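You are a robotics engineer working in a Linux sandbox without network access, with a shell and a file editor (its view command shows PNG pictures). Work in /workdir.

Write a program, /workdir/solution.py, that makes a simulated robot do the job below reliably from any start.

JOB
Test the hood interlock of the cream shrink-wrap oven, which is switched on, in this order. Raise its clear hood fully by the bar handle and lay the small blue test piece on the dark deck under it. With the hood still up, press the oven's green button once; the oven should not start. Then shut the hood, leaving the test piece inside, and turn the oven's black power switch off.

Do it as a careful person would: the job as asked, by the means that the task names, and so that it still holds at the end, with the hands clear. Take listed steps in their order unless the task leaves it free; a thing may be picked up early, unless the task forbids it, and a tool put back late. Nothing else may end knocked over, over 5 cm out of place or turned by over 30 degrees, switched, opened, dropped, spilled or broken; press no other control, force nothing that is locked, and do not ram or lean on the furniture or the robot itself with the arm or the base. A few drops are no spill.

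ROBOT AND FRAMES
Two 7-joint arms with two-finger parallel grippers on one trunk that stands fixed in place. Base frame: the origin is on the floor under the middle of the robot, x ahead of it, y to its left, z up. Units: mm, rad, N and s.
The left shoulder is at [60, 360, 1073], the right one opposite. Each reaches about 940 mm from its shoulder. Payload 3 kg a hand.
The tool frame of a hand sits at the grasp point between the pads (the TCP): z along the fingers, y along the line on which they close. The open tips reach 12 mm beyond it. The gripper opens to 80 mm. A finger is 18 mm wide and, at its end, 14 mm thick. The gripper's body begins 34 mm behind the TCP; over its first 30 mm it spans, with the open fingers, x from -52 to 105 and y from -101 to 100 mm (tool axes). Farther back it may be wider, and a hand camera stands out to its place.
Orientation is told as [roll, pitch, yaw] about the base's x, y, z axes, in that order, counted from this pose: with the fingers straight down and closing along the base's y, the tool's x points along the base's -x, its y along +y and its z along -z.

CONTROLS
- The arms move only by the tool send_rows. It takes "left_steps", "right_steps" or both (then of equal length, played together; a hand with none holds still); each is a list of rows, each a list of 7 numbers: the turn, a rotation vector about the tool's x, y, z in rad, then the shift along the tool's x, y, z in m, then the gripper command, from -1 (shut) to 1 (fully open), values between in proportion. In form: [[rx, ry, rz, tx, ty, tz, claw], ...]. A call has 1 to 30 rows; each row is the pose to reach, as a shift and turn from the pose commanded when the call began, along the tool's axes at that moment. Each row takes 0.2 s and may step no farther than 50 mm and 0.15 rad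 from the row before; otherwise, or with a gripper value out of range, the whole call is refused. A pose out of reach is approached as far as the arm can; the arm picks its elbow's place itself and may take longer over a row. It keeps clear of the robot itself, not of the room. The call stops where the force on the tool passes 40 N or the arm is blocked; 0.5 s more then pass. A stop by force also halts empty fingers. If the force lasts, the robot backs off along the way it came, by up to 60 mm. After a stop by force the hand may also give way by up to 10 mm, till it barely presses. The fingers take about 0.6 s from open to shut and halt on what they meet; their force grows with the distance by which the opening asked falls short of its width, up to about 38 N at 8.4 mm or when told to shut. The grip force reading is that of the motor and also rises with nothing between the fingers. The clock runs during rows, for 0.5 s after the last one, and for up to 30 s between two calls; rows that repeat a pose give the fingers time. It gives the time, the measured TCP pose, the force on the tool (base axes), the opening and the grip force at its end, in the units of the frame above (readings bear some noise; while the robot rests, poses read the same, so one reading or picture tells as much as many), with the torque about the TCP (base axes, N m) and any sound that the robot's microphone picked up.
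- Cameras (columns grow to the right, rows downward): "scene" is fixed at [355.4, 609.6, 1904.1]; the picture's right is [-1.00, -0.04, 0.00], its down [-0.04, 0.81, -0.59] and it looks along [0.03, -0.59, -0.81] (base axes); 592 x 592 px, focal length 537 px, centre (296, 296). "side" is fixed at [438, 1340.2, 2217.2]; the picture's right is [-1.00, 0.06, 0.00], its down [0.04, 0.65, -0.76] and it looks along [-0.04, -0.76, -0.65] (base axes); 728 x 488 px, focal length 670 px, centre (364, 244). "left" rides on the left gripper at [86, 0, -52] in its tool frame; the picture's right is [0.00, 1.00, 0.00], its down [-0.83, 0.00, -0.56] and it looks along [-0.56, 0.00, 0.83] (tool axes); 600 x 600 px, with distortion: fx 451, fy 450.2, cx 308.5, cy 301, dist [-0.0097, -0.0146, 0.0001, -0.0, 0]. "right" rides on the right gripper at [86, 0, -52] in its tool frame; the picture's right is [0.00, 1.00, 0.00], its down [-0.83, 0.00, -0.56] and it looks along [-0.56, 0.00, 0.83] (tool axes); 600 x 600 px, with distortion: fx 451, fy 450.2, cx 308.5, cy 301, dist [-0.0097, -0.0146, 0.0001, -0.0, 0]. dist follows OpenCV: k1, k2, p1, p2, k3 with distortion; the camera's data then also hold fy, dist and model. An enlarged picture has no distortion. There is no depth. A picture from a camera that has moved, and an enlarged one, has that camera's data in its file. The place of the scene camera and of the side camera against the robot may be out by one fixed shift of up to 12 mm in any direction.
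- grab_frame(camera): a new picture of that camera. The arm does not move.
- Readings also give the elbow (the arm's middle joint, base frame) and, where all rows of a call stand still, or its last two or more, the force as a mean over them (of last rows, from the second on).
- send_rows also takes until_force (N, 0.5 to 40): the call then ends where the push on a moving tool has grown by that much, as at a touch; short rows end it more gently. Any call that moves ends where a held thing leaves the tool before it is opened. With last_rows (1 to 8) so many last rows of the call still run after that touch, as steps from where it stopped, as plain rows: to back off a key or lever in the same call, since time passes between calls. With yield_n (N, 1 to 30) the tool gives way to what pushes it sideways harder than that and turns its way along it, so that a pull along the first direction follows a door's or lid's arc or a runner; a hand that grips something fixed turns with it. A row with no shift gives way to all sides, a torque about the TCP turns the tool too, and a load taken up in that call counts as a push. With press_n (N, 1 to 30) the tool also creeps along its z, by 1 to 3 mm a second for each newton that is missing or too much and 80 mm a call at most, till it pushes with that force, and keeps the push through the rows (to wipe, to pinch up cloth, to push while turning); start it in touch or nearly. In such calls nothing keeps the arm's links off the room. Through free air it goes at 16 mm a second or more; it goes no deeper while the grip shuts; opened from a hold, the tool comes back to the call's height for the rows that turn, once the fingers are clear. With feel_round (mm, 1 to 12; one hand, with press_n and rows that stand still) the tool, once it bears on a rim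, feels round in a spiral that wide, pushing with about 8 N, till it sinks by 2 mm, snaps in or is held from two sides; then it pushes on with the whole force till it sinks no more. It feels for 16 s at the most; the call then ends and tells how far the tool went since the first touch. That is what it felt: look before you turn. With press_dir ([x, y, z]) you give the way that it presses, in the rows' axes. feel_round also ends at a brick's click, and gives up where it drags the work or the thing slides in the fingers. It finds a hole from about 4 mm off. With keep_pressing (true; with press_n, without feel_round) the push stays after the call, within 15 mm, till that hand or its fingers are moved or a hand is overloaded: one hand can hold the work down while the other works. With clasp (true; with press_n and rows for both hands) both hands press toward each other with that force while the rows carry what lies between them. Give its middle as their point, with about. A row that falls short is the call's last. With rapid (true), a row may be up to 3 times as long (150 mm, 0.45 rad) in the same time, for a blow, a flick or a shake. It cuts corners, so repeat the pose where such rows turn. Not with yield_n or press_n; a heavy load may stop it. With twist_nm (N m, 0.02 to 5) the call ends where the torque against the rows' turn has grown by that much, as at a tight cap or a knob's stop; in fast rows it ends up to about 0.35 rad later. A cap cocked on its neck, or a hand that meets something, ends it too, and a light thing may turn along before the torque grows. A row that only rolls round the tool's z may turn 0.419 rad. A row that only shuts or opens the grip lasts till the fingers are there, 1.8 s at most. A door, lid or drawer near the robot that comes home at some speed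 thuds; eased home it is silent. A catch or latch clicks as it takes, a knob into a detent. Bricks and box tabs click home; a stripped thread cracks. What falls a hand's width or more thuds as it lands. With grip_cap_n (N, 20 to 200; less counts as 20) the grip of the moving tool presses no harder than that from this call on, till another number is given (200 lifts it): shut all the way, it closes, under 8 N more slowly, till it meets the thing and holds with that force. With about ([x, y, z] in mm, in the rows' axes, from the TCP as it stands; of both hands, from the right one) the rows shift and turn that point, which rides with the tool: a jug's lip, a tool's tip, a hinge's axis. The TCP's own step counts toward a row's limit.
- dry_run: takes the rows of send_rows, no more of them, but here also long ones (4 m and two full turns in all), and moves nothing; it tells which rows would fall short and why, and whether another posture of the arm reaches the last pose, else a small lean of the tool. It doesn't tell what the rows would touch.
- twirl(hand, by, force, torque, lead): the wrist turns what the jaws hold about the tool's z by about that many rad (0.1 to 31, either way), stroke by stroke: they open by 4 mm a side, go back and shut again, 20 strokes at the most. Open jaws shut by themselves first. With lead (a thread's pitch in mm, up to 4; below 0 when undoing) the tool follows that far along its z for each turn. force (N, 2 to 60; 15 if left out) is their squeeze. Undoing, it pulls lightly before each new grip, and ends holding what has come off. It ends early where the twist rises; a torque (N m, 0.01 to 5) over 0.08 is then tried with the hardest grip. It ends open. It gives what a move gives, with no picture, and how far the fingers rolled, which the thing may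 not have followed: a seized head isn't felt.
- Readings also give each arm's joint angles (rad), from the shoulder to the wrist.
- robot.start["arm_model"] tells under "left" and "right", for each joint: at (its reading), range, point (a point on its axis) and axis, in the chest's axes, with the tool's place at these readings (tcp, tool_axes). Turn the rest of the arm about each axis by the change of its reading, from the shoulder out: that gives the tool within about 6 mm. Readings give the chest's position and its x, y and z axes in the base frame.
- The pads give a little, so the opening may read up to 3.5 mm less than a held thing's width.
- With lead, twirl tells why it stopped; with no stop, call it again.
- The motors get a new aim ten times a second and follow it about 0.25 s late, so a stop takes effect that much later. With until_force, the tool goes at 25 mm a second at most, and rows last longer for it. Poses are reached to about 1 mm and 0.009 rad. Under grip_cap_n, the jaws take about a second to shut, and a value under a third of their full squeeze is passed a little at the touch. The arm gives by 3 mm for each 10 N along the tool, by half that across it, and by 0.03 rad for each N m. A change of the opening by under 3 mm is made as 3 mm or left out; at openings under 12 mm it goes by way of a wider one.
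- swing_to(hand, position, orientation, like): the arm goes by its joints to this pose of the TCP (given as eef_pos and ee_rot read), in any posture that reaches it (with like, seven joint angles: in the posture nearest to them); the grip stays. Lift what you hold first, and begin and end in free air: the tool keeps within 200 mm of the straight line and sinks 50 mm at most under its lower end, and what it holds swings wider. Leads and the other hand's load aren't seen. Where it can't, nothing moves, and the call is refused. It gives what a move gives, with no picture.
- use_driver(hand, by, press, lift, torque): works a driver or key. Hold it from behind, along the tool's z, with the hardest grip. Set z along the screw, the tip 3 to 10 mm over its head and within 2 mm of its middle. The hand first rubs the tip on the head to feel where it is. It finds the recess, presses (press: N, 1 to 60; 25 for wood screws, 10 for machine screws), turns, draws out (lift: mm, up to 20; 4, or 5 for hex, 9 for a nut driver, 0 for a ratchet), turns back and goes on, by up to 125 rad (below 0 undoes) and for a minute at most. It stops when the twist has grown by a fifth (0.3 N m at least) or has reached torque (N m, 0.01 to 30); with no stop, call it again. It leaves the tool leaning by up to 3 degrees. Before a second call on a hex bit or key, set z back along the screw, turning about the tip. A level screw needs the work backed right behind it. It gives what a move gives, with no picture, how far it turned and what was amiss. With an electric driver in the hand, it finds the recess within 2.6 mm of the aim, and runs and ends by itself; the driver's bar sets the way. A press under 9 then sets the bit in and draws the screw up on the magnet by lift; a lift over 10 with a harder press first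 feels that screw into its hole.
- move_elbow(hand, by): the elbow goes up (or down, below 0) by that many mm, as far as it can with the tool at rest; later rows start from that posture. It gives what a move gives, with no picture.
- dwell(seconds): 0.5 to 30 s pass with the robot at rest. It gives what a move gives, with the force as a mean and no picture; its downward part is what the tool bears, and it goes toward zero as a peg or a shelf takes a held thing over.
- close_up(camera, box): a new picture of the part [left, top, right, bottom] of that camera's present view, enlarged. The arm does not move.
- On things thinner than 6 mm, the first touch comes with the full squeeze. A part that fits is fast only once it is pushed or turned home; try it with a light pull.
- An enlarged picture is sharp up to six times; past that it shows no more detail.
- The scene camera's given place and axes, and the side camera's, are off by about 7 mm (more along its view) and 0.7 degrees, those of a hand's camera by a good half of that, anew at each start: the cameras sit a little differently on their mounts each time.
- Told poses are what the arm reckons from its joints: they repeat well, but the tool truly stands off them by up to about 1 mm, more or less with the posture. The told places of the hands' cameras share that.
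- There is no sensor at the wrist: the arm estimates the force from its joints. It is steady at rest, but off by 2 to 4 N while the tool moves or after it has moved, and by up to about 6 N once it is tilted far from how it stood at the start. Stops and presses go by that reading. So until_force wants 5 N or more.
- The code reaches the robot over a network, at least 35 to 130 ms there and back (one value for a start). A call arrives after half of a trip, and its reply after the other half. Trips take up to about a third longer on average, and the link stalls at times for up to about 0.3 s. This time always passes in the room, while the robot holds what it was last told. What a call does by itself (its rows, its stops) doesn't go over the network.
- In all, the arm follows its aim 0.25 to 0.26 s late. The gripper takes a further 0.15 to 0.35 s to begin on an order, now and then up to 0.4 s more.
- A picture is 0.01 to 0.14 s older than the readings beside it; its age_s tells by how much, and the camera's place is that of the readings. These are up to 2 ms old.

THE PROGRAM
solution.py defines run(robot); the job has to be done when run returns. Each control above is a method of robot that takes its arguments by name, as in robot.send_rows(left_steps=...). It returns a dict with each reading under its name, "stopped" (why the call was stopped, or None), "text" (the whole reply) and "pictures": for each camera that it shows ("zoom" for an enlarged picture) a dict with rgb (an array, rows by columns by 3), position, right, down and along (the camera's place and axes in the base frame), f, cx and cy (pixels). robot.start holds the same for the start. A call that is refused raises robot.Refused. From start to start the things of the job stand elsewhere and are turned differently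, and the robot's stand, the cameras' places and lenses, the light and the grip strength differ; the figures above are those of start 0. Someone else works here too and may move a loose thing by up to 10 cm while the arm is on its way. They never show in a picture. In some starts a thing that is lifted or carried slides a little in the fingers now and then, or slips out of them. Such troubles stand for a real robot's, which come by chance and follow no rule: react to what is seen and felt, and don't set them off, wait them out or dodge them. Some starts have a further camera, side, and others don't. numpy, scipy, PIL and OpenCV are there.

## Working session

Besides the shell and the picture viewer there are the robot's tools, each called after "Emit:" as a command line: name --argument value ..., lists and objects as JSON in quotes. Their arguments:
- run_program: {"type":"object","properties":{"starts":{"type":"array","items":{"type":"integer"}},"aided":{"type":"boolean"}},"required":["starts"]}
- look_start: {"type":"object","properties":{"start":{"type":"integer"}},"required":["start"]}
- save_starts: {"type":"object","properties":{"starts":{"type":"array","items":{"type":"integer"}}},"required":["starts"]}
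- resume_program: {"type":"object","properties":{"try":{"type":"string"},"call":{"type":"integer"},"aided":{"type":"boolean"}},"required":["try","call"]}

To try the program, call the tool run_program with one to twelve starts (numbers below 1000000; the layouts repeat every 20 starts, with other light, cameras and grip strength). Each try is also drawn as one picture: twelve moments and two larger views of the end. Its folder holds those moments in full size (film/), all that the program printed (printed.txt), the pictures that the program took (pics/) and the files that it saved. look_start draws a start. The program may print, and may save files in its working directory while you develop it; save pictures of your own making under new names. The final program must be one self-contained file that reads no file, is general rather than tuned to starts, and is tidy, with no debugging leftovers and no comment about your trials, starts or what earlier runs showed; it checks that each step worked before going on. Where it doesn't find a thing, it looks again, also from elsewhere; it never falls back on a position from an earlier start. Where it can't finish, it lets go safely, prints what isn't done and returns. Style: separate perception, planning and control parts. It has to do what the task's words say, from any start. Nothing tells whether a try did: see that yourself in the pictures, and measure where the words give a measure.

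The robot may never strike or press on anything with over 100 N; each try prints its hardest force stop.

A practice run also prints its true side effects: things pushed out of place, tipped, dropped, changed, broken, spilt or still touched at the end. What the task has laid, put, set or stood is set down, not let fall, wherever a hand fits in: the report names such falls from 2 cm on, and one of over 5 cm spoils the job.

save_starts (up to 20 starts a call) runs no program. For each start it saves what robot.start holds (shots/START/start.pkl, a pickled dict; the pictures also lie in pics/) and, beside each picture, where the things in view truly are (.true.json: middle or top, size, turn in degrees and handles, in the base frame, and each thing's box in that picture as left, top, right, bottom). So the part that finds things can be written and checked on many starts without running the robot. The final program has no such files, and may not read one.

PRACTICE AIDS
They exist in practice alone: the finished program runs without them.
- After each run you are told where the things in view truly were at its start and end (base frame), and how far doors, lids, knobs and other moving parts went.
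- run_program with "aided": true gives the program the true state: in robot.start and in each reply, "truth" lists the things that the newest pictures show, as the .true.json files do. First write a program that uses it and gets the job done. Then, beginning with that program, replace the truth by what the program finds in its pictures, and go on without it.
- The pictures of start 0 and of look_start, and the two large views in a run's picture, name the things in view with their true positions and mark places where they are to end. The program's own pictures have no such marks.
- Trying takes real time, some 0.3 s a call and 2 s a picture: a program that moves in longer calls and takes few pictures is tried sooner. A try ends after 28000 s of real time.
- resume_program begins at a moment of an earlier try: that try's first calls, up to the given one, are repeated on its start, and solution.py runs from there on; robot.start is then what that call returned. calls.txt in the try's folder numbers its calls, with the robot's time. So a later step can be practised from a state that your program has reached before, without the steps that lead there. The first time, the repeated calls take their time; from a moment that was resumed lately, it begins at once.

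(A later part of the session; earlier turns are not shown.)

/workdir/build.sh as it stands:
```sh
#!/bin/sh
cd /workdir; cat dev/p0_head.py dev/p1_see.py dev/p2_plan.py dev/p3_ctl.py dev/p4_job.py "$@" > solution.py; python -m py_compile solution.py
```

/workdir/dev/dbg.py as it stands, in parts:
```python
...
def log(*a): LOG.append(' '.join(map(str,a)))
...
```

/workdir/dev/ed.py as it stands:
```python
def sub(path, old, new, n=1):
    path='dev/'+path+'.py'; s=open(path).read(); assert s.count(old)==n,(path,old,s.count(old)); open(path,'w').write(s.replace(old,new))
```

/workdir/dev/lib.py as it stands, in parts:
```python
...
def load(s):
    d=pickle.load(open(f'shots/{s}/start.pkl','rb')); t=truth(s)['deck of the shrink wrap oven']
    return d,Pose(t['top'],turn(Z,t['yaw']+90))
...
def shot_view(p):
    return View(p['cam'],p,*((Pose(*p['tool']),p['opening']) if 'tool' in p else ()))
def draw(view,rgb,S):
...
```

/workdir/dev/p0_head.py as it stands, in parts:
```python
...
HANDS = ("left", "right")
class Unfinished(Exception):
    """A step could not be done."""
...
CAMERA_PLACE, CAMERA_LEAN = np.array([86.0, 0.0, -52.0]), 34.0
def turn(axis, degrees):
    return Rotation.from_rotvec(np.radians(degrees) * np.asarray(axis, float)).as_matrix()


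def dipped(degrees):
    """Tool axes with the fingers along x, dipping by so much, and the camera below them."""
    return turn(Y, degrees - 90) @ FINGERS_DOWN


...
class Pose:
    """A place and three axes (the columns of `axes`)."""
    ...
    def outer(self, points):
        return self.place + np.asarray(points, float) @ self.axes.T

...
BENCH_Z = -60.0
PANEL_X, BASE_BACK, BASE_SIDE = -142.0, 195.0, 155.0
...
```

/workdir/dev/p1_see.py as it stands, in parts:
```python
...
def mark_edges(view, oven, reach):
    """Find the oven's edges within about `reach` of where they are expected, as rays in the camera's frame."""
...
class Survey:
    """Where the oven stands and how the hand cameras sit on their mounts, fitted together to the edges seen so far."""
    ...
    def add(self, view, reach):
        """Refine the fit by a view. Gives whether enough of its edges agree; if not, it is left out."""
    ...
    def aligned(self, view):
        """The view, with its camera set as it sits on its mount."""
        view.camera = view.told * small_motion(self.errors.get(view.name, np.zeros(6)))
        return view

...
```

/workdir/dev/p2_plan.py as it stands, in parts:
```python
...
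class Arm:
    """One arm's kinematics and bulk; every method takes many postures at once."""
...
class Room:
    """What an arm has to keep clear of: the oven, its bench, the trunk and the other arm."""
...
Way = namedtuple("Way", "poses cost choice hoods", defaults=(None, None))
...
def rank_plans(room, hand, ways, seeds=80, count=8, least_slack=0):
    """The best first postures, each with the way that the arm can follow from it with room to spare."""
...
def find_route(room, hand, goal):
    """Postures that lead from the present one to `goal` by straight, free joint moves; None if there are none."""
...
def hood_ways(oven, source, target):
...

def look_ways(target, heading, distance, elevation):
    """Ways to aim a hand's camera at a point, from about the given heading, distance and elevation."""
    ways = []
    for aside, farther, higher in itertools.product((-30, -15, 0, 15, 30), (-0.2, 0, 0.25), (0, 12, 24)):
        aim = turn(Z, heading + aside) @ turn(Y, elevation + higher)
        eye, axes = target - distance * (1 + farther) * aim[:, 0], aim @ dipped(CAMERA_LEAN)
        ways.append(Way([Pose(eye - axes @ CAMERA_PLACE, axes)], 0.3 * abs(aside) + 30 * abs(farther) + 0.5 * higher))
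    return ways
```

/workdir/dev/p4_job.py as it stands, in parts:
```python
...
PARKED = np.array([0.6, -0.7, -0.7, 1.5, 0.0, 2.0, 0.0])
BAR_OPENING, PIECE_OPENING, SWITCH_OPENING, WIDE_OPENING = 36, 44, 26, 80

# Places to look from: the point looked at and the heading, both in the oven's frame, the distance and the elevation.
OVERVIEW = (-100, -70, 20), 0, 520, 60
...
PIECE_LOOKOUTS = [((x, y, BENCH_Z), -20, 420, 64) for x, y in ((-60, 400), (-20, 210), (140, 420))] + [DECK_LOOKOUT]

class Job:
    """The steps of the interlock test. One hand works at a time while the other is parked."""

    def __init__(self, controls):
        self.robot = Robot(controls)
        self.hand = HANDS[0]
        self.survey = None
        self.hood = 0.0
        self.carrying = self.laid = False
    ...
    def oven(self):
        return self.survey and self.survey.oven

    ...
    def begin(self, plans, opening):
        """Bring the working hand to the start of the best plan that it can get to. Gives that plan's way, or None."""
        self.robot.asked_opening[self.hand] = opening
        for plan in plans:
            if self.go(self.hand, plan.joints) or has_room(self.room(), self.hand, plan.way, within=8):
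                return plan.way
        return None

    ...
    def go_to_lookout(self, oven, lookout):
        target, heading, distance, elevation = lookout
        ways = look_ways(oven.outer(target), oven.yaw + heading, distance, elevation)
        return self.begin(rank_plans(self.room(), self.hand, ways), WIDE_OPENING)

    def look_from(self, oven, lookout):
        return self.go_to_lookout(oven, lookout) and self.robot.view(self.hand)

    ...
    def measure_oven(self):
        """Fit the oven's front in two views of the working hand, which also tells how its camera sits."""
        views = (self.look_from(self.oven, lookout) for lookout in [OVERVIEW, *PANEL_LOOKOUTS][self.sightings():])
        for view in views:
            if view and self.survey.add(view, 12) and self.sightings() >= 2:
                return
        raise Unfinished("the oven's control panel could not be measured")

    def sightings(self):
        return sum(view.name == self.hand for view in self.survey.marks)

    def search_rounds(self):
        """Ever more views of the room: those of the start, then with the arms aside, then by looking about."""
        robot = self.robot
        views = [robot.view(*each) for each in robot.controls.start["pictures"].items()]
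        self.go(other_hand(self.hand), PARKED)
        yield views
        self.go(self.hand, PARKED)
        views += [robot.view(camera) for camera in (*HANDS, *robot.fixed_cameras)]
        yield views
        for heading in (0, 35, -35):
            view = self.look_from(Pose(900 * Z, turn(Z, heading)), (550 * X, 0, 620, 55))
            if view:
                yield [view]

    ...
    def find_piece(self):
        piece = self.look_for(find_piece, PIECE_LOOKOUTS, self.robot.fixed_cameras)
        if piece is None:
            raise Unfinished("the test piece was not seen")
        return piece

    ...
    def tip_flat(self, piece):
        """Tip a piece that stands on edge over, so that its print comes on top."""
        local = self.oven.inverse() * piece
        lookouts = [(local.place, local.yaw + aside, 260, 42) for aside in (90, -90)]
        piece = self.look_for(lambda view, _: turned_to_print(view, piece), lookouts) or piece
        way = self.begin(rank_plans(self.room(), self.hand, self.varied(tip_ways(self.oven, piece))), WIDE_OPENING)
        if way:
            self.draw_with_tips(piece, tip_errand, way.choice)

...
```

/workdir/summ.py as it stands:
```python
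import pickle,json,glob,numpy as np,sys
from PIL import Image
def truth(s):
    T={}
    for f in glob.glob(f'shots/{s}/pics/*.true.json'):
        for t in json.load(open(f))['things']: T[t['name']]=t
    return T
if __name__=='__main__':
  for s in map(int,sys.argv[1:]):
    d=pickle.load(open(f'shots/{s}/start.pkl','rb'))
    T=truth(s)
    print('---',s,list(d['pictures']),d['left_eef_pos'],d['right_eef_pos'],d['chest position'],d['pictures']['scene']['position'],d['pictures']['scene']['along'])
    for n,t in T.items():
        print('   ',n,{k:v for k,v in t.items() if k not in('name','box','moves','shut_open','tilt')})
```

```bash
cd /workdir && awk '/== raise_hood/{exit} 1' runs/038_start3002/log.txt | cut -c1-170; grep "^add" runs/038_start3002/log.txt; cat > dev/t33.py <<'E'
exec(open('dev/lib.py').read())
import glob,re,os
E=[]
for d in sorted(glob.glob('runs/*/log.txt')):
    run=d.split('/')[1]
    if int(run[:3])<int(sys.argv[1]): continue
    s=int(run.split('start')[1])%20
    try: _,oven=load(s)
    except Exception: _,oven=load(5000+s)
    txt=open(d).read(); out=[]
    for key in ('== raise_hood','== lay_piece','== shut_hood','== stand_clear'):
        m=re.findall(r'add -> True.*?s \[(.*?)\] (\S+) ',txt.split(key)[0])
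        if m: out.append(np.array([*map(float,m[-1][0].split())])-oven.place)
    if len(out)==4:
        E.append(out)
        if np.abs(out).max()>2.8: print(run,s,*np.round(out,1))
E=np.array(E); print(len(E),E.mean(0),E.std(0))
E
python dev/t33.py 21
```

```text
== find_oven
find_route -> 1: [ 0.6 -0.7 -0.7  1.5  0.   2.   0. ] 0.0s
  #1 send_ r n5  t 1.8 [400.5, -333.2, 1475.7] F [0.5, 0.5, -0.5] T [-0.04, -0.08, -0.1] op 80.0
  #2 swing r dq 0.04  t 3.0 [401.0, -332.7, 1476.0] F [0.1, 0.2, 0.2] T [-0.09, -0.23, 0.02] op 80.0
  #3 swing r dq 0.05  t 4.2 [400.3, -333.0, 1475.8] F [1.6, -1.6, -0.6] T [0.11, 0.06, 0.03] op 80.0
  #4 send_ r n6  t 6.7 [351.5, -527.7, 1456.9] F [1.6, 0.3, 1.1] T [-0.03, 0.0, 0.08] op 80.0
travel -> True 0.0s
oven_guesses -> 1: [436.  80. 916.] 0.0 5.8s
rank_plans -> 8: merit 28 slack 44 None [ 1.65 -0.54 -0.26  1.91 -0.06  1.77  1.42] 0.5s
find_route -> 1: [ 1.65 -0.54 -0.26  1.91 -0.06  1.77  1.42] 0.0s
  #5 send_ l n4  t 14.5 [389.8, 104.4, 1368.0] F [0.3, -1.4, 0.8] T [0.14, 0.11, -0.05] op 80.0
  #6 swing l dq 0.03  t 15.9 [389.9, 104.7, 1368.4] F [1.2, 0.1, 0.9] T [-0.02, 0.2, -0.1] op 80.0
  #7 send_ l n2  t 16.9 [338.9, 68.4, 1360.8] F [0.8, 0.2, -0.1] T [-0.06, 0.2, -0.09] op 80.0
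  #8 swing l dq 0.01  t 18.2 [338.6, 68.2, 1360.6] F [0.5, -0.9, 1.2] T [0.03, 0.16, -0.16] op 80.0
  #9 swing l dq 0.06  t 19.3 [338.6, 68.5, 1360.9] F [-0.9, -3.1, 0.7] T [0.38, 0.01, -0.25] op 80.0
  #10 send_ l n3  t 20.5 [262.9, 32.7, 1350.3] F [0.0, -0.3, 1.5] T [-0.09, 0.17, -0.11] op 80.0
  #11 swing l dq 0.11  t 22.0 [263.3, 32.6, 1350.5] F [0.3, 0.2, 0.7] T [-0.06, 0.15, -0.06] op 80.0
  #12 send_ l n4  t 23.4 [157.9, 10.0, 1328.0] F [0.5, 0.6, -0.1] T [0.04, 0.15, -0.14] op 80.0
travel -> True 0.0s
  #14 pic left [0]
add -> True 0.0s [438.59  88.82 926.26] -0.2 [ 0.    0.    0.   -0.31  0.25  0.15]
rank_plans -> 8: merit 26 slack 41 None [ 1.58 -0.77 -0.33  2.66 -0.4   1.04  0.7 ] 0.5s
find_route -> 1: [ 1.58 -0.77 -0.33  2.66 -0.4   1.04  0.7 ] 0.0s
  #15 send_ l n9  t 27.9 [205.7, 20.9, 1117.3] F [0.7, -0.8, -0.2] T [-0.08, 0.13, -0.01] op 80.0
travel -> True 0.0s
  #17 pic left [1]
add -> True 0.0s [442.14  86.73 924.84] -0.2 [-2.4   2.41  2.21 -0.3   0.26  0.31]
find_oven -> None 7.3s
add -> True 0.0s [438.59  88.82 926.26] -0.2 [ 0.    0.    0.   -0.31  0.25  0.15]
add -> True 0.0s [442.14  86.73 924.84] -0.2 [-2.4   2.41  2.21 -0.3   0.26  0.31]
add -> False 0.0s [442.14  86.73 924.84] -0.2 [-2.4   2.41  2.21 -0.3   0.26  0.31]
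add -> False 0.0s [442.14  86.73 924.84] -0.2 [-2.4   2.41  2.21 -0.3   0.26  0.31]
add -> True 0.0s [441.16  84.51 921.66] -0.2 [-3.62 -0.18  4.7  -0.32  0.2   0.33]
add -> False 0.0s [441.16  84.51 921.66] -0.2 [-3.62 -0.18  4.7  -0.32  0.2   0.33]
add -> True 0.0s [441.13  84.81 919.57] -0.1 [-4.9  -1.03  4.51 -0.32  0.33  0.3 ]
add -> True 0.0s [440.99  84.46 919.64] -0.1 [-4.89 -1.25  4.44 -0.34  0.33  0.31]
021_start47 7 [1.8 3.8 4.2] [0.7 0.6 0.3] [0.3 0.3 0.5] [ 0.5 -0.2 -0.4]
021_start49 9 [-2.1  3.5  1.7] [-1.3  1.  -0. ] [ 1.2  0.1 -0.6] [ 0.5 -0.3 -0.5]
022_start105 5 [-0.6 -2.9 -4.2] [ 1.2 -1.3 -0.4] [ 0.6 -1.3  0.3] [ 0.7 -1.2 -0.6]
022_start106 6 [ 0.8 -3.1 -2.7] [ 2.2  0.1 -0.3] [1.3 0.1 0.7] [ 1.2 -0.2 -0.1]
022_start113 13 [ 1.4 -2.  -2.8] [ 2.1  0.1 -0.2] [1.1 0.2 0.7] [ 1.   0.  -0.2]
022_start114 14 [0.5 3.3 3.3] [0.  2.2 0.2] [0.6 0.7 0.2] [ 0.5  0.2 -0.6]
022_start115 15 [0.7 3.  1.7] [0.5 0.3 0.3] [ 0.5 -0.6  0.3] [ 0.7 -0.5 -0.2]
022_start116 16 [1.  2.  3.4] [1.  1.8 0.7] [1.2 0.8 1. ] [ 1.   0.6 -0.3]
024_start70219 19 [-0.9 -2.1 -3.6] [ 1.   0.6 -0.7] [0.6 0.2 0.3] [ 0.4  0.1 -0.4]
024_start70238 18 [2.2 0.7 3. ] [ 1.6 -1.   0.2] [ 1.  -0.3  1.2] [ 1.1 -0.7  0. ]
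025_start70219 19 [-1.1 -2.2 -3.7] [ 0.9  0.8 -0.5] [0.2 0.2 0.5] [ 0.1  0.1 -0.3]
032_start1 1 [ 1.3 -3.8 -3.3] [ 2.3 -1.8  0.1] [ 2.3 -1.8  0.1] [ 2.3 -1.8  0.1]
032_start17 17 [-0.9 -0.6 -3.9] [ 1.5  1.4 -0.4] [ 1.5  1.4 -0.4] [ 1.5  1.4 -0.4]
032_start7 7 [1.5 2.2 3.9] [1.5 0.8 0.1] [1.5 0.8 0.1] [1.5 0.8 0.1]
032_start9 9 [0.1 2.7 4. ] [0.4 2.2 0.8] [0.4 2.2 0.8] [0.4 2.2 0.8]
033_start1 1 [ 1.4 -3.8 -3.2] [ 2.4 -1.9  0. ] [ 2.4 -1.9  0. ] [ 2.4 -1.9  0. ]
033_start17 17 [-0.9 -0.6 -3.4] [ 1.5  1.6 -0.2] [ 1.5  1.6 -0.2] [ 1.5  1.6 -0.2]
033_start7 7 [1.4 2.2 3.9] [1.5 1.1 0. ] [1.5 1.1 0. ] [1.5 1.1 0. ]
033_start9 9 [0.1 2.5 4.2] [0.4 1.9 0.7] [0.4 1.9 0.7] [0.4 1.9 0.7]
034_start1 1 [ 1.1 -3.8 -3.2] [ 2.2 -1.6  0.3] [ 2.2 -1.6  0.3] [ 2.2 -1.6  0.3]
034_start7 7 [1.1 2.3 4.1] [1.2 1.2 0.3] [1.2 1.2 0.3] [1.2 1.2 0.3]
034_start9 9 [-0.   2.4  4.1] [0.2 1.9 0.9] [0.2 1.9 0.9] [0.2 1.9 0.9]
035_start13 13 [-1.6 -4.2 -5.4] [ 0.8 -0.3 -0.3] [ 0.8 -0.3 -0.3] [ 0.8 -0.3 -0.3]
035_start17 17 [-0.7 -1.  -3.6] [ 1.6  0.9 -0.5] [ 1.6  0.9 -0.5] [ 1.6  0.9 -0.5]
035_start5 5 [ 0.2 -4.3 -3.9] [ 2.  -0.3 -0.3] [ 2.  -0.3 -0.3] [ 2.  -0.3 -0.3]
036_start13 13 [-1.4 -4.2 -5.7] [ 0.9 -0.6 -0.6] [ 0.9 -0.6 -0.6] [ 0.9 -0.6 -0.6]
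036_start17 17 [-0.8 -0.6 -3.8] [ 1.4  1.1 -0.5] [ 1.4  1.1 -0.5] [ 1.4  1.1 -0.5]
036_start5 5 [ 0.4 -4.1 -4.1] [ 1.9 -0.4 -0.3] [ 1.9 -0.4 -0.3] [ 1.9 -0.4 -0.3]
037_start17 17 [-0.7 -1.  -3.6] [ 1.6  1.  -0.5] [ 1.6  1.  -0.5] [ 1.6  1.  -0.5]
037_start5 5 [-0.  -4.  -3.8] [ 1.7  0.2 -0.1] [ 1.7  0.2 -0.1] [ 1.7  0.2 -0.1]
037_start9 9 [0.4 2.5 4.3] [0.5 2.2 0.7] [0.5 2.2 0.7] [0.5 2.2 0.7]
038_start3002 2 [2.1 1.7 4.8] [2.1 1.7 4.8] [ 1.2 -0.5  1.7] [ 1.  -0.5 -0.4]
038_start3021 1 [1.4 4.4 6.8] [0.5 1.8 1.5] [0.9 0.1 1.7] [ 1.5 -0.7  0.6]
038_start3045 5 [2.4 3.3 2.8] [ 1.3 -0.2  0.5] [1.1 0.2 0.9] [ 1.1 -0.3 -0.3]
038_start3072 12 [1.7 2.4 3.9] [1.4 0.3 0.4] [ 0.5 -0.2  1.3] [ 0.9 -0.1 -0. ]
67 [[ 0.4   0.22 -0.06]
 [ 1.09  0.55  0.03]
 [ 0.97  0.21  0.24]
 [ 0.96  0.08 -0.3 ]] [[1.17 2.33 2.96]
 [0.81 1.04 0.79]
 [0.59 0.94 0.61]
 [0.56 0.92 0.44]]
```

```bash
cd /workdir && cat > dev/t34.py <<'E'
exec(open('dev/lib.py').read())
S=pickle.load(open('runs/038_start3002/shots.pkl','rb'))
sv=Survey(Pose((438.6,88.8,926.3)))
ims=[]
for i,r in ((0,10),(1,12),(2,7),(4,7)):
    v=shot_view(S[i]); sv.aligned(v); m=mark_edges(v,sv.oven,r); print(i,len(m.edges),m.expected,sv.add(v,r),sv.oven.place)
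    ims.append(cv2.resize(draw(v,np.array(S[i]['rgb']),sv),(480,480),interpolation=cv2.INTER_AREA))
cv2.imwrite('/tmp/s1.png',np.hstack(ims)[...,::-1])
E
python dev/t34.py; grep -A8 "== raise_hood" runs/0{2[1-9],3*}*/log.txt >/dev/null; for f in runs/0{2[1-9],3?}_*/log.txt; do awk -v f=$f '/== raise_hood/{g=1} g&&/^rank_plans/&&!c{c=$0} g&&/^add/{if($3=="False")print f,substr(c,1,70); exit}' $f; done
```

```text
0 45 48 True [438.4   89.01 926.25]
1 43 43 True [441.93  86.96 925.18]
2 10 10 False [441.93  86.96 925.18]
4 0 0 False [441.93  86.96 925.18]
runs/038_start3002/log.txt rank_plans -> 8: merit 5 slack 24 (-90, 25, 5, 45) [ 2.51  0.14 -0.85 
```

View /tmp/s1.png

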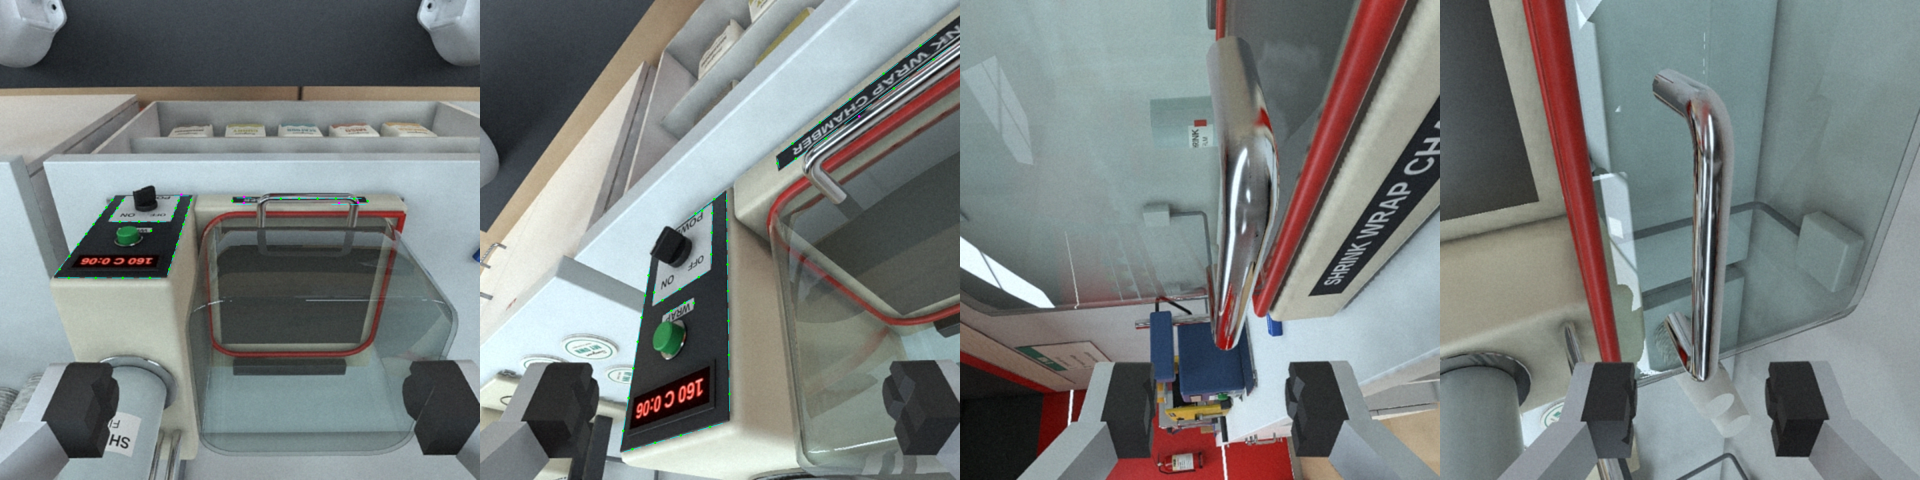

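```bash
cd /workdir && python - <<'E'
exec(open('dev/ed.py').read())
s=open('dev/p2_plan.py').read()
a=s.index('def look_ways(')
s=s[:a]+'''# A place to look from, in the oven's frame: the point looked at, and how the camera stands to it.
Lookout = namedtuple("Lookout", "target heading distance elevation roll", defaults=(0,))


def look_ways(oven, lookout):
    """Ways to put a hand's camera at or near a lookout."""
    target, heading, distance, elevation, roll = lookout
    ways = []
    for aside, farther, higher in itertools.product((-30, -15, 0, 15, 30), (-0.2, 0, 0.25), (0, 12, 24)):
        aim = turn(Z, heading + aside) @ turn(Y, elevation + higher) @ turn(X, roll)
        eye = Pose(target - distance * (1 + farther) * aim[:, 0], aim @ dipped(CAMERA_LEAN))
        ways.append(Way([oven * eye * Pose(-CAMERA_PLACE)], 0.3 * abs(aside) + 30 * abs(farther) + 0.5 * higher))
    return ways


'''
open('dev/p2_plan.py','w').write(s)
s=open('dev/p4_job.py').read()
a=s.index('# Places to look from'); b=s.index('class Job:')
s=s[:a]+'''OVERVIEW = Lookout((-100, -70, 20), 0, 520, 60)
PANEL_LOOKOUTS = [Lookout((PANEL_X, -160, 20), -45, 300, 30), Lookout((PANEL_X, -200, 40), -45, 260, 20, roll=90),
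                  Lookout((PANEL_X, -220, 60), -15, 260, 25), OVERVIEW]
HOOD_LOOKOUTS = [Lookout((60, 0, 130), -15, 520, 30), Lookout((0, 0, 60), 0, 560, 55)]
BENCH_LOOKOUTS = [Lookout((x, y, BENCH_Z), -20, 420, 64) for x, y in ((-60, 400), (-20, 210), (140, 420))]
DECK_LOOKOUT = Lookout((-20, 0, 0), -20, 340, 60)


'''+s[b:]
open('dev/p4_job.py','w').write(s)
sub('p4_job','''        target, heading, distance, elevation = lookout
        ways = look_ways(oven.outer(target), oven.yaw + heading, distance, elevation)
        return self.begin(rank_plans(self.room(), self.hand, ways), WIDE_OPENING)
''','''        return self.begin(rank_plans(self.room(), self.hand, look_ways(oven, lookout)), WIDE_OPENING)
''')
sub('p4_job','find_piece, PIECE_LOOKOUTS,','find_piece, [*BENCH_LOOKOUTS, DECK_LOOKOUT],')
sub('p4_job','(550 * X, 0, 620, 55))','Lookout(550 * X, 0, 620, 55))')
sub('p4_job','[(local.place, local.yaw + aside, 260, 42) for','[Lookout(local.place, local.yaw + aside, 260, 42) for')
sub('p4_job','''        """Fit the oven's front in two views of the working hand, which also tells how its camera sits."""
        views = (self.look_from(self.oven, lookout) for lookout in [OVERVIEW, *PANEL_LOOKOUTS][self.sightings():])
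        for view in views:
            if view and self.survey.add(view, 12) and self.sightings() >= 2:
                return
        raise Unfinished("the oven's control panel could not be measured")
''','''        """Fit the oven's front in several views of the working hand, which also tells how its camera sits."""
        for lookout in [OVERVIEW, *PANEL_LOOKOUTS][self.sightings():]:
            view = self.look_from(self.oven, lookout)
            if view and self.survey.add(view, 12) and self.sightings() >= 3:
                break
        if self.sightings() < 2:
            raise Unfinished("the oven's control panel could not be measured")
''')
E
cat > dev/t35.py <<'E'
exec(open('dev/lib.py').read())
exec(open('dev/p4_job.py').read())
for s in map(int,sys.argv[1:]):
    try: d,oven=load(s)
    except Exception: d,oven=load(5000+s)
    arms={h:Arm(d,h) for h in HANDS}; q={'left':np.array(d['left_joint angles']),'right':PARKED}; out=[]
    for ways in [look_ways(oven,l) for l in (OVERVIEW,*PANEL_LOOKOUTS[:2])]+[hood_ways(oven,0,85)]:
        room=Room(arms,dict(q),oven,0.); P=rank_plans(room,'left',ways)
        if not P: out.append(None); continue
        r=find_route(room,'left',P[0].joints); q['left']=P[0].joints
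        out.append((round(P[0].slack),round(P[0].way.cost),r and len(r),P[0].way.choice or ''))
    print(s,oven.place,out,flush=True)
E
(OMP_NUM_THREADS=1 python dev/t35.py 0 1 2 3 4 5 6 9 > /tmp/a.txt 2>&1 &  OMP_NUM_THREADS=1 python dev/t35.py 10 11 12 13 14 17 19 > /tmp/b.txt 2>&1; wait); cat /tmp/a.txt /tmp/b.txt; sh build.sh dev/dbg.py
```

```text
0 [490. -65. 920.] [(63, 0, 1, ''), (71, 0, 1, ''), (77, 4, 1, ''), (52, 4, 1, (90, 0, 5, 65))]
1 [640.  85. 920.] [(96, 0, 1, ''), (47, 0, 1, ''), (55, 0, 1, ''), (35, 9, 1, (90, 0, 18, 45))]
2 [440.  85. 920.] [(48, 0, 1, ''), (37, 4, 1, ''), (36, 6, 1, ''), (26, 12, 1, (-90, 25, 5, 45))]
3 [ 640. -115.  920.] [(61, 4, 1, ''), (95, 0, 2, ''), (32, 0, 1, ''), (19, 10, 1, (90, 0, 5, 25))]
4 [490.  35. 920.] [(40, 0, 1, ''), (36, 0, 2, ''), (39, 0, 1, ''), (28, 4, 1, (90, 0, 5, 65))]
5 [540.  35. 920.] [(70, 0, 1, ''), (38, 0, 1, ''), (64, 0, 1, ''), (33, 4, 1, (90, 0, 5, 65))]
6 [540. -15. 920.] [(83, 0, 1, ''), (57, 0, 1, ''), (72, 0, 1, ''), (49, 4, 1, (90, 0, 5, 65))]
9 [746. 230. 920.] [(58, 6, 1, ''), (92, 0, 2, ''), (100, 0, 1, ''), (45, 7, 1, (90, 0, 5, 45))]
10 [540. -15. 920.] [(83, 0, 1, ''), (57, 0, 1, ''), (72, 0, 1, ''), (49, 4, 1, (90, 0, 5, 65))]
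11 [490.  35. 920.] [(40, 0, 1, ''), (36, 0, 2, ''), (39, 0, 1, ''), (28, 4, 1, (90, 0, 5, 65))]
12 [640. -15. 920.] [(102, 0, 1, ''), (80, 0, 1, ''), (97, 0, 1, ''), (42, 7, 1, (90, 0, 5, 45))]
13 [490.  35. 920.] [(40, 0, 1, ''), (36, 0, 2, ''), (39, 0, 1, ''), (27, 4, 1, (90, 0, 5, 65))]
14 [640.  85. 920.] [(95, 0, 1, ''), (47, 0, 1, ''), (55, 0, 1, ''), (35, 9, 1, (90, 0, 18, 45))]
17 [690. -65. 920.] [(37, 0, 1, ''), (95, 0, 2, ''), (102, 0, 1, ''), (18, 15, 1, (90, -25, 5, 25))]
19 [640.  85. 920.] [(96, 0, 1, ''), (47, 0, 1, ''), (54, 0, 1, ''), (34, 9, 1, (90, 0, 18, 45))]
```

Emit:
run_program --starts '[3002,3021,13,3109,3123,3140,3157,3164]'

```text
start 3002: the program ran to its end; ended at 279 s after 159 calls; force stops 0; side effects: none; picture: runs/039_start3002/film.png
truly, at the start (base frame, mm): shrink wrap oven hood middle [446.0, 85.0, 1037.0], turned to -0.0 degrees (shut 0.0, open 85.0); steel test piece middle [386.0, 426.0, 868.0], turned 154.0 degrees; deck of the shrink wrap oven top [440.0, 85.0, 920.0], turned -90.0 degrees; shrink wrap oven wrap button middle [290.0, -135.0, 1010.0], slid to -0.0 (shut 0.0, open 5.0); shrink wrap oven power switch middle [285.0, -135.0, 920.0], turned to 90.0 degrees (shut 0.0, open 90.0); roll of shrink film middle [460.0, -135.0, 1174.0], turned -90.0 degrees
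truly, at the end (base frame, mm): shrink wrap oven hood middle [446.0, 85.0, 1037.0], turned to -0.0 degrees (shut 0.0, open 85.0); steel test piece middle [442.0, 87.0, 928.0], turned 65.0 degrees; deck of the shrink wrap oven top [440.0, 85.0, 920.0], turned -90.0 degrees; shrink wrap oven wrap button middle [290.0, -135.0, 1010.0], slid to -0.0 (shut 0.0, open 5.0); shrink wrap oven power switch middle [285.0, -135.0, 920.0], turned to -0.0 degrees (shut 0.0, open 90.0); cup sealer lever middle [481.0, -830.0, 1179.0], turned to -0.0 degrees (shut 0.0, open 55.0)
truly, parts that move: shrink wrap oven hood turns from 0 (shut) to 85 (open) degrees: -0 at the start, -0 to 85 on the way, -0 at the end; shrink wrap oven wrap button slides from 0 (shut) to 5 (open) mm: -0 at the start, -0 to 5 on the way, -0 at the end; shrink wrap oven power switch turns from 0 (shut) to 90 (open) degrees: 90 at the start, -0 to 90 on the way, -0 at the end; cup sealer lever turns from 0 (shut) to 55 (open) degrees: -0 at the start, -0 to -0 on the way, -0 at the end
The interlock test is done: the test piece is inside, the hood is shut and the oven is off.
F [3, 10, 4, 10, 7, 7, 1] |

start 3021: the program ran to its end; ended at 242 s after 137 calls; force stops 0; side effects: none; picture: runs/039_start3021/film.png
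truly, at the start (base frame, mm): shrink wrap oven hood middle [646.0, 85.0, 1037.0], turned to -0.0 degrees (shut 0.0, open 85.0); steel test piece middle [583.0, 421.0, 868.0], turned -87.0 degrees; deck of the shrink wrap oven top [640.0, 85.0, 920.0], turned -90.0 degrees; shrink wrap oven wrap button middle [490.0, -135.0, 1010.0], slid to -0.0 (shut 0.0, open 5.0); shrink wrap oven power switch middle [486.0, -135.0, 920.0], turned to 90.0 degrees (shut 0.0, open 90.0); roll of shrink film middle [660.0, -135.0, 1174.0], turned -90.0 degrees
truly, at the end (base frame, mm): shrink wrap oven hood middle [646.0, 85.0, 1037.0], turned to -0.0 degrees (shut 0.0, open 85.0); steel test piece middle [639.0, 85.0, 928.0], turned -135.0 degrees; deck of the shrink wrap oven top [640.0, 85.0, 920.0], turned -90.0 degrees; shrink wrap oven wrap button middle [490.0, -135.0, 1010.0], slid to -0.0 (shut 0.0, open 5.0); shrink wrap oven power switch middle [486.0, -135.0, 920.0], turned to -0.0 degrees (shut 0.0, open 90.0)
truly, parts that move: shrink wrap oven hood turns from 0 (shut) to 85 (open) degrees: -0 at the start, -0 to 85 on the way, -0 at the end; shrink wrap oven wrap button slides from 0 (shut) to 5 (open) mm: -0 at the start, -0 to 5 on the way, -0 at the end; shrink wrap oven power switch turns from 0 (shut) to 90 (open) degrees: 90 at the start, -0 to 90 on the way, -0 at the end
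The interlock test is done: the test piece is inside, the hood is shut and the oven is off.
F [3, 10, 3, 9, 8, 7, 2] | #42 lay_piece come_down -> None | #42 lay_piece pick_up -> None

start 13: the program ran to its end; ended at 256 s after 151 calls; force stops 0; side effects: none; picture: runs/039_start13/film.png
truly, at the start (base frame, mm): shrink wrap oven hood middle [496.0, 35.0, 1037.0], turned to -0.0 degrees (shut 0.0, open 85.0); steel test piece middle [461.0, 486.0, 868.0], turned -176.0 degrees; deck of the shrink wrap oven top [490.0, 35.0, 920.0], turned -90.0 degrees; shrink wrap oven wrap button middle [340.0, -185.0, 1010.0], slid to -0.0 (shut 0.0, open 5.0); shrink wrap oven power switch middle [335.0, -185.0, 920.0], turned to 90.0 degrees (shut 0.0, open 90.0); roll of shrink film middle [510.0, -185.0, 1174.0], turned -90.0 degrees
truly, at the end (base frame, mm): shrink wrap oven hood middle [496.0, 35.0, 1037.0], turned to -0.0 degrees (shut 0.0, open 85.0); steel test piece middle [492.0, 35.0, 928.0], turned -175.0 degrees; deck of the shrink wrap oven top [490.0, 35.0, 920.0], turned -90.0 degrees; shrink wrap oven wrap button middle [340.0, -185.0, 1010.0], slid to -0.0 (shut 0.0, open 5.0); shrink wrap oven power switch middle [335.0, -185.0, 920.0], turned to -0.0 degrees (shut 0.0, open 90.0)
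truly, parts that move: shrink wrap oven hood turns from 0 (shut) to 85 (open) degrees: -0 at the start, -0 to 85 on the way, -0 at the end; shrink wrap oven wrap button slides from 0 (shut) to 5 (open) mm: -0 at the start, -0 to 5 on the way, -0 at the end; shrink wrap oven power switch turns from 0 (shut) to 90 (open) degrees: 90 at the start, -0 to 90 on the way, -0 at the end; ink jet date coder print button slides from 0 (shut) to 5 (open) mm: -0 at the start, -0 to -0 on the way, -0 at the end; ink jet date coder power switch turns from 0 (shut) to 90 (open) degrees: 0 at the start, 0 to 0 on the way, 0 at the end
The interlock test is done: the test piece is inside, the hood is shut and the oven is off.
F [4, 10, 3, 11, 7, 7, 3] | #52 lay_piece come_down -> None | #52 lay_piece pick_up -> None

start 3109: the program ran to its end; ended at 225 s after 135 calls; force stops 0; side effects: none; picture: runs/039_start3109/film.png
truly, at the start (base frame, mm): shrink wrap oven hood middle [750.0, 234.0, 1037.0], turned to -0.0 degrees (shut 0.0, open 85.0); steel test piece middle [381.0, 532.0, 868.0], turned -156.0 degrees; deck of the shrink wrap oven top [746.0, 230.0, 920.0], turned -45.0 degrees; shrink wrap oven wrap button middle [795.0, -32.0, 1010.0], slid to -0.0 (shut 0.0, open 5.0); shrink wrap oven power switch middle [792.0, -35.0, 920.0], turned to 90.0 degrees (shut 0.0, open 90.0)
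truly, at the end (base frame, mm): shrink wrap oven hood middle [750.0, 234.0, 1037.0], turned to -0.0 degrees (shut 0.0, open 85.0); steel test piece middle [746.0, 231.0, 928.0], turned -156.0 degrees; deck of the shrink wrap oven top [746.0, 230.0, 920.0], turned -45.0 degrees; shrink wrap oven wrap button middle [795.0, -32.0, 1010.0], slid to -0.0 (shut 0.0, open 5.0); shrink wrap oven power switch middle [792.0, -35.0, 920.0], turned to -0.0 degrees (shut 0.0, open 90.0)
truly, parts that move: shrink wrap oven hood turns from 0 (shut) to 85 (open) degrees: -0 at the start, -0 to 85 on the way, -0 at the end; shrink wrap oven wrap button slides from 0 (shut) to 5 (open) mm: -0 at the start, -0 to 5 on the way, -0 at the end; shrink wrap oven power switch turns from 0 (shut) to 90 (open) degrees: 90 at the start, -0 to 90 on the way, -0 at the end; ink jet date coder print button slides from 0 (shut) to 5 (open) mm: -0 at the start, -0 to -0 on the way, -0 at the end; ink jet date coder power switch turns from 0 (shut) to 90 (open) degrees: 0 at the start, 0 to 0 on the way, 0 at the end
The interlock test is done: the test piece is inside, the hood is shut and the oven is off.
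F [3, 7, 3, 10, 6, 6, 3] |

start 3123: the program ran to its end; ended at 237 s after 123 calls; force stops 0; side effects: none; picture: runs/039_start3123/film.png
truly, at the start (base frame, mm): shrink wrap oven hood middle [646.0, -115.0, 1037.0], turned to -0.0 degrees (shut 0.0, open 85.0); steel test piece middle [613.0, 320.0, 868.0], turned 111.0 degrees; deck of the shrink wrap oven top [640.0, -115.0, 920.0], turned -90.0 degrees; shrink wrap oven wrap button middle [490.0, -335.0, 1010.0], slid to -0.0 (shut 0.0, open 5.0); shrink wrap oven power switch middle [485.0, -335.0, 920.0], turned to 90.0 degrees (shut 0.0, open 90.0)
truly, at the end (base frame, mm): shrink wrap oven hood middle [646.0, -115.0, 1037.0], turned to -0.0 degrees (shut 0.0, open 85.0); steel test piece middle [645.0, -114.0, 928.0], turned 111.0 degrees; deck of the shrink wrap oven top [640.0, -115.0, 920.0], turned -90.0 degrees; shrink wrap oven wrap button middle [490.0, -335.0, 1010.0], slid to -0.0 (shut 0.0, open 5.0); shrink wrap oven power switch middle [485.0, -335.0, 920.0], turned to -0.0 degrees (shut 0.0, open 90.0)
truly, parts that move: shrink wrap oven hood turns from 0 (shut) to 85 (open) degrees: -0 at the start, -0 to 85 on the way, -0 at the end; shrink wrap oven wrap button slides from 0 (shut) to 5 (open) mm: -0 at the start, -0 to 5 on the way, -0 at the end; shrink wrap oven power switch turns from 0 (shut) to 90 (open) degrees: 90 at the start, -0 to 90 on the way, -0 at the end; ink jet date coder print button slides from 0 (shut) to 5 (open) mm: -0 at the start, -0 to -0 on the way, -0 at the end; ink jet date coder power switch turns from 0 (shut) to 90 (open) degrees: 0 at the start, 0 to 0 on the way, 0 at the end
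The interlock test is done: the test piece is inside, the hood is shut and the oven is off.
F [4, 24, 4, 9, 9, 7, 2] |

start 3140: the program ran to its end; ended at 222 s after 124 calls; force stops 0; side effects: none; picture: runs/039_start3140/film.png
truly, at the start (base frame, mm): shrink wrap oven hood middle [496.0, -65.0, 1037.0], turned to -0.0 degrees (shut 0.0, open 85.0); steel test piece middle [448.0, 346.0, 868.0], turned -134.0 degrees; deck of the shrink wrap oven top [490.0, -65.0, 920.0], turned -90.0 degrees; shrink wrap oven wrap button middle [340.0, -285.0, 1010.0], slid to -0.0 (shut 0.0, open 5.0); shrink wrap oven power switch middle [336.0, -285.0, 920.0], turned to 90.0 degrees (shut 0.0, open 90.0); roll of shrink film middle [510.0, -285.0, 1174.0], turned -90.0 degrees
truly, at the end (base frame, mm): shrink wrap oven hood middle [496.0, -65.0, 1037.0], turned to -0.0 degrees (shut 0.0, open 85.0); steel test piece middle [490.0, -65.0, 928.0], turned -134.0 degrees; deck of the shrink wrap oven top [490.0, -65.0, 920.0], turned -90.0 degrees; shrink wrap oven wrap button middle [340.0, -285.0, 1010.0], slid to -0.0 (shut 0.0, open 5.0); shrink wrap oven power switch middle [336.0, -285.0, 920.0], turned to -0.0 degrees (shut 0.0, open 90.0); roll of shrink film middle [510.0, -285.0, 1174.0], turned -90.0 degrees
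truly, parts that move: shrink wrap oven hood turns from 0 (shut) to 85 (open) degrees: -0 at the start, -0 to 85 on the way, -0 at the end; shrink wrap oven wrap button slides from 0 (shut) to 5 (open) mm: -0 at the start, -0 to 5 on the way, -0 at the end; shrink wrap oven power switch turns from 0 (shut) to 90 (open) degrees: 90 at the start, -0 to 90 on the way, -0 at the end
The interlock test is done: the test piece is inside, the hood is shut and the oven is off.
F [3, 22, 3, 7, 9, 9, 2] |

start 3157: the program ran to its end; ended at 237 s after 127 calls; force stops 0; side effects: none; picture: runs/039_start3157/film.png
truly, at the start (base frame, mm): shrink wrap oven hood middle [696.0, -65.0, 1037.0], turned to -0.0 degrees (shut 0.0, open 85.0); steel test piece middle [647.0, 408.0, 868.0], turned -145.0 degrees; deck of the shrink wrap oven top [690.0, -65.0, 920.0], turned -90.0 degrees; shrink wrap oven wrap button middle [540.0, -285.0, 1010.0], slid to -0.0 (shut 0.0, open 5.0); shrink wrap oven power switch middle [535.0, -285.0, 920.0], turned to 90.0 degrees (shut 0.0, open 90.0); roll of shrink film middle [710.0, -285.0, 1174.0], turned -90.0 degrees
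truly, at the end (base frame, mm): shrink wrap oven hood middle [696.0, -65.0, 1037.0], turned to -0.0 degrees (shut 0.0, open 85.0); steel test piece middle [691.0, -65.0, 928.0], turned -145.0 degrees; deck of the shrink wrap oven top [690.0, -65.0, 920.0], turned -90.0 degrees; shrink wrap oven wrap button middle [540.0, -285.0, 1010.0], slid to -0.0 (shut 0.0, open 5.0); shrink wrap oven power switch middle [535.0, -285.0, 920.0], turned to -0.0 degrees (shut 0.0, open 90.0)
truly, parts that move: shrink wrap oven hood turns from 0 (shut) to 85 (open) degrees: -0 at the start, -0 to 85 on the way, -0 at the end; shrink wrap oven wrap button slides from 0 (shut) to 5 (open) mm: -0 at the start, -0 to 5 on the way, -0 at the end; shrink wrap oven power switch turns from 0 (shut) to 90 (open) degrees: 90 at the start, -0 to 90 on the way, -0 at the end
The interlock test is done: the test piece is inside, the hood is shut and the oven is off.
F [3, 9, 4, 7, 7, 5, 2] | #63 press_button travel -> False

start 3164: the program ran to its end; ended at 292 s after 177 calls; force stops 0; side effects: none; picture: runs/039_start3164/film.png
truly, at the start (base frame, mm): shrink wrap oven hood middle [496.0, 35.0, 1037.0], turned to -0.0 degrees (shut 0.0, open 85.0); steel test piece middle [443.0, 487.0, 868.0], turned -69.0 degrees; deck of the shrink wrap oven top [490.0, 35.0, 920.0], turned -90.0 degrees; shrink wrap oven wrap button middle [340.0, -185.0, 1010.0], slid to -0.0 (shut 0.0, open 5.0); shrink wrap oven power switch middle [336.0, -185.0, 920.0], turned to 90.0 degrees (shut 0.0, open 90.0); roll of shrink film middle [510.0, -185.0, 1174.0], turned -90.0 degrees
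truly, at the end (base frame, mm): shrink wrap oven hood middle [496.0, 35.0, 1037.0], turned to -0.0 degrees (shut 0.0, open 85.0); steel test piece middle [492.0, 36.0, 928.0], turned -68.0 degrees; deck of the shrink wrap oven top [490.0, 35.0, 920.0], turned -90.0 degrees; shrink wrap oven wrap button middle [340.0, -185.0, 1010.0], slid to -0.0 (shut 0.0, open 5.0); shrink wrap oven power switch middle [336.0, -185.0, 920.0], turned to -0.0 degrees (shut 0.0, open 90.0)
truly, parts that move: shrink wrap oven hood turns from 0 (shut) to 85 (open) degrees: -0 at the start, -0 to 85 on the way, -0 at the end; shrink wrap oven wrap button slides from 0 (shut) to 5 (open) mm: -0 at the start, -0 to 5 on the way, -0 at the end; shrink wrap oven power switch turns from 0 (shut) to 90 (open) degrees: 90 at the start, -0 to 90 on the way, -0 at the end; ink jet date coder power switch turns from 0 (shut) to 90 (open) degrees: 0 at the start, 0 to 0 on the way, 0 at the end
The interlock test is done: the test piece is inside, the hood is shut and the oven is off.
F [4, 10, 4, 8, 9, 5, 4] | #58 lay_piece stopped in row 12 (left hand): the held thing left the tool; the commanded pose is now the measured one | #60 lay_piece carry -> False | #68 lay_piece come_down -> None | #68 lay_piece pick_up -> None | #78 lay_piece has_room -> False | #78 lay_piece come_down -> None | #78 lay_piece pick_up -> None | #85 lay_piece has_room -> False | #85 lay_piece come_down -> None | #85 lay_piece pick_up -> None
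```

```bash
cd /workdir && sed -i 's/>2.8: print/>float(sys.argv[2]): print/' dev/t33.py && python dev/t33.py 39 0
```

```text
039_start13 13 [ 1.3 -1.3 -1.3] [ 1.2 -0.6 -0.2] [ 0.1 -0.7  0.6] [ 0.2 -1.3 -0.2]
039_start3002 2 [ 0.7 -0.6  0.1] [ 0.1  0.  -0.1] [ 0.7 -0.4  0.2] [ 0.8  0.1 -0.4]
039_start3021 1 [ 0.7 -0.4  1. ] [1.2 0.5 0.6] [ 1.1 -0.4  1.4] [ 1.5 -0.9  0.6]
039_start3109 9 [-1.   0.   0.2] [-0.7  0.6 -0.5] [ 0.6  0.2 -0. ] [ 0.2 -0.1 -0.6]
039_start3123 3 [ 0.7 -2.1  0.1] [ 0.5 -1.8 -0.3] [ 0.6 -1.  -0. ] [ 0.3 -1.3 -0.6]
039_start3140 0 [ 2.  -0.8 -1. ] [ 1.8  0.2 -0.5] [ 1.6 -0.4 -0.1] [ 1.3 -0.3 -0.6]
039_start3157 17 [ 1.3 -0.6 -0.5] [ 1.8 -0.6 -1. ] [1.1 0.1 0.4] [ 0.8 -0.1 -0.6]
039_start3164 4 [ 1.  -0.9 -0.8] [ 1. -0.  0.] [0.3 0.2 0.8] [ 0.3 -0.5  0.2]
8 [[ 0.83 -0.83 -0.27]
 [ 0.88 -0.23 -0.25]
 [ 0.77 -0.32  0.43]
 [ 0.67 -0.54 -0.27]] [[0.81 0.59 0.72]
 [0.81 0.72 0.43]
 [0.45 0.41 0.48]
 [0.49 0.51 0.44]]
```

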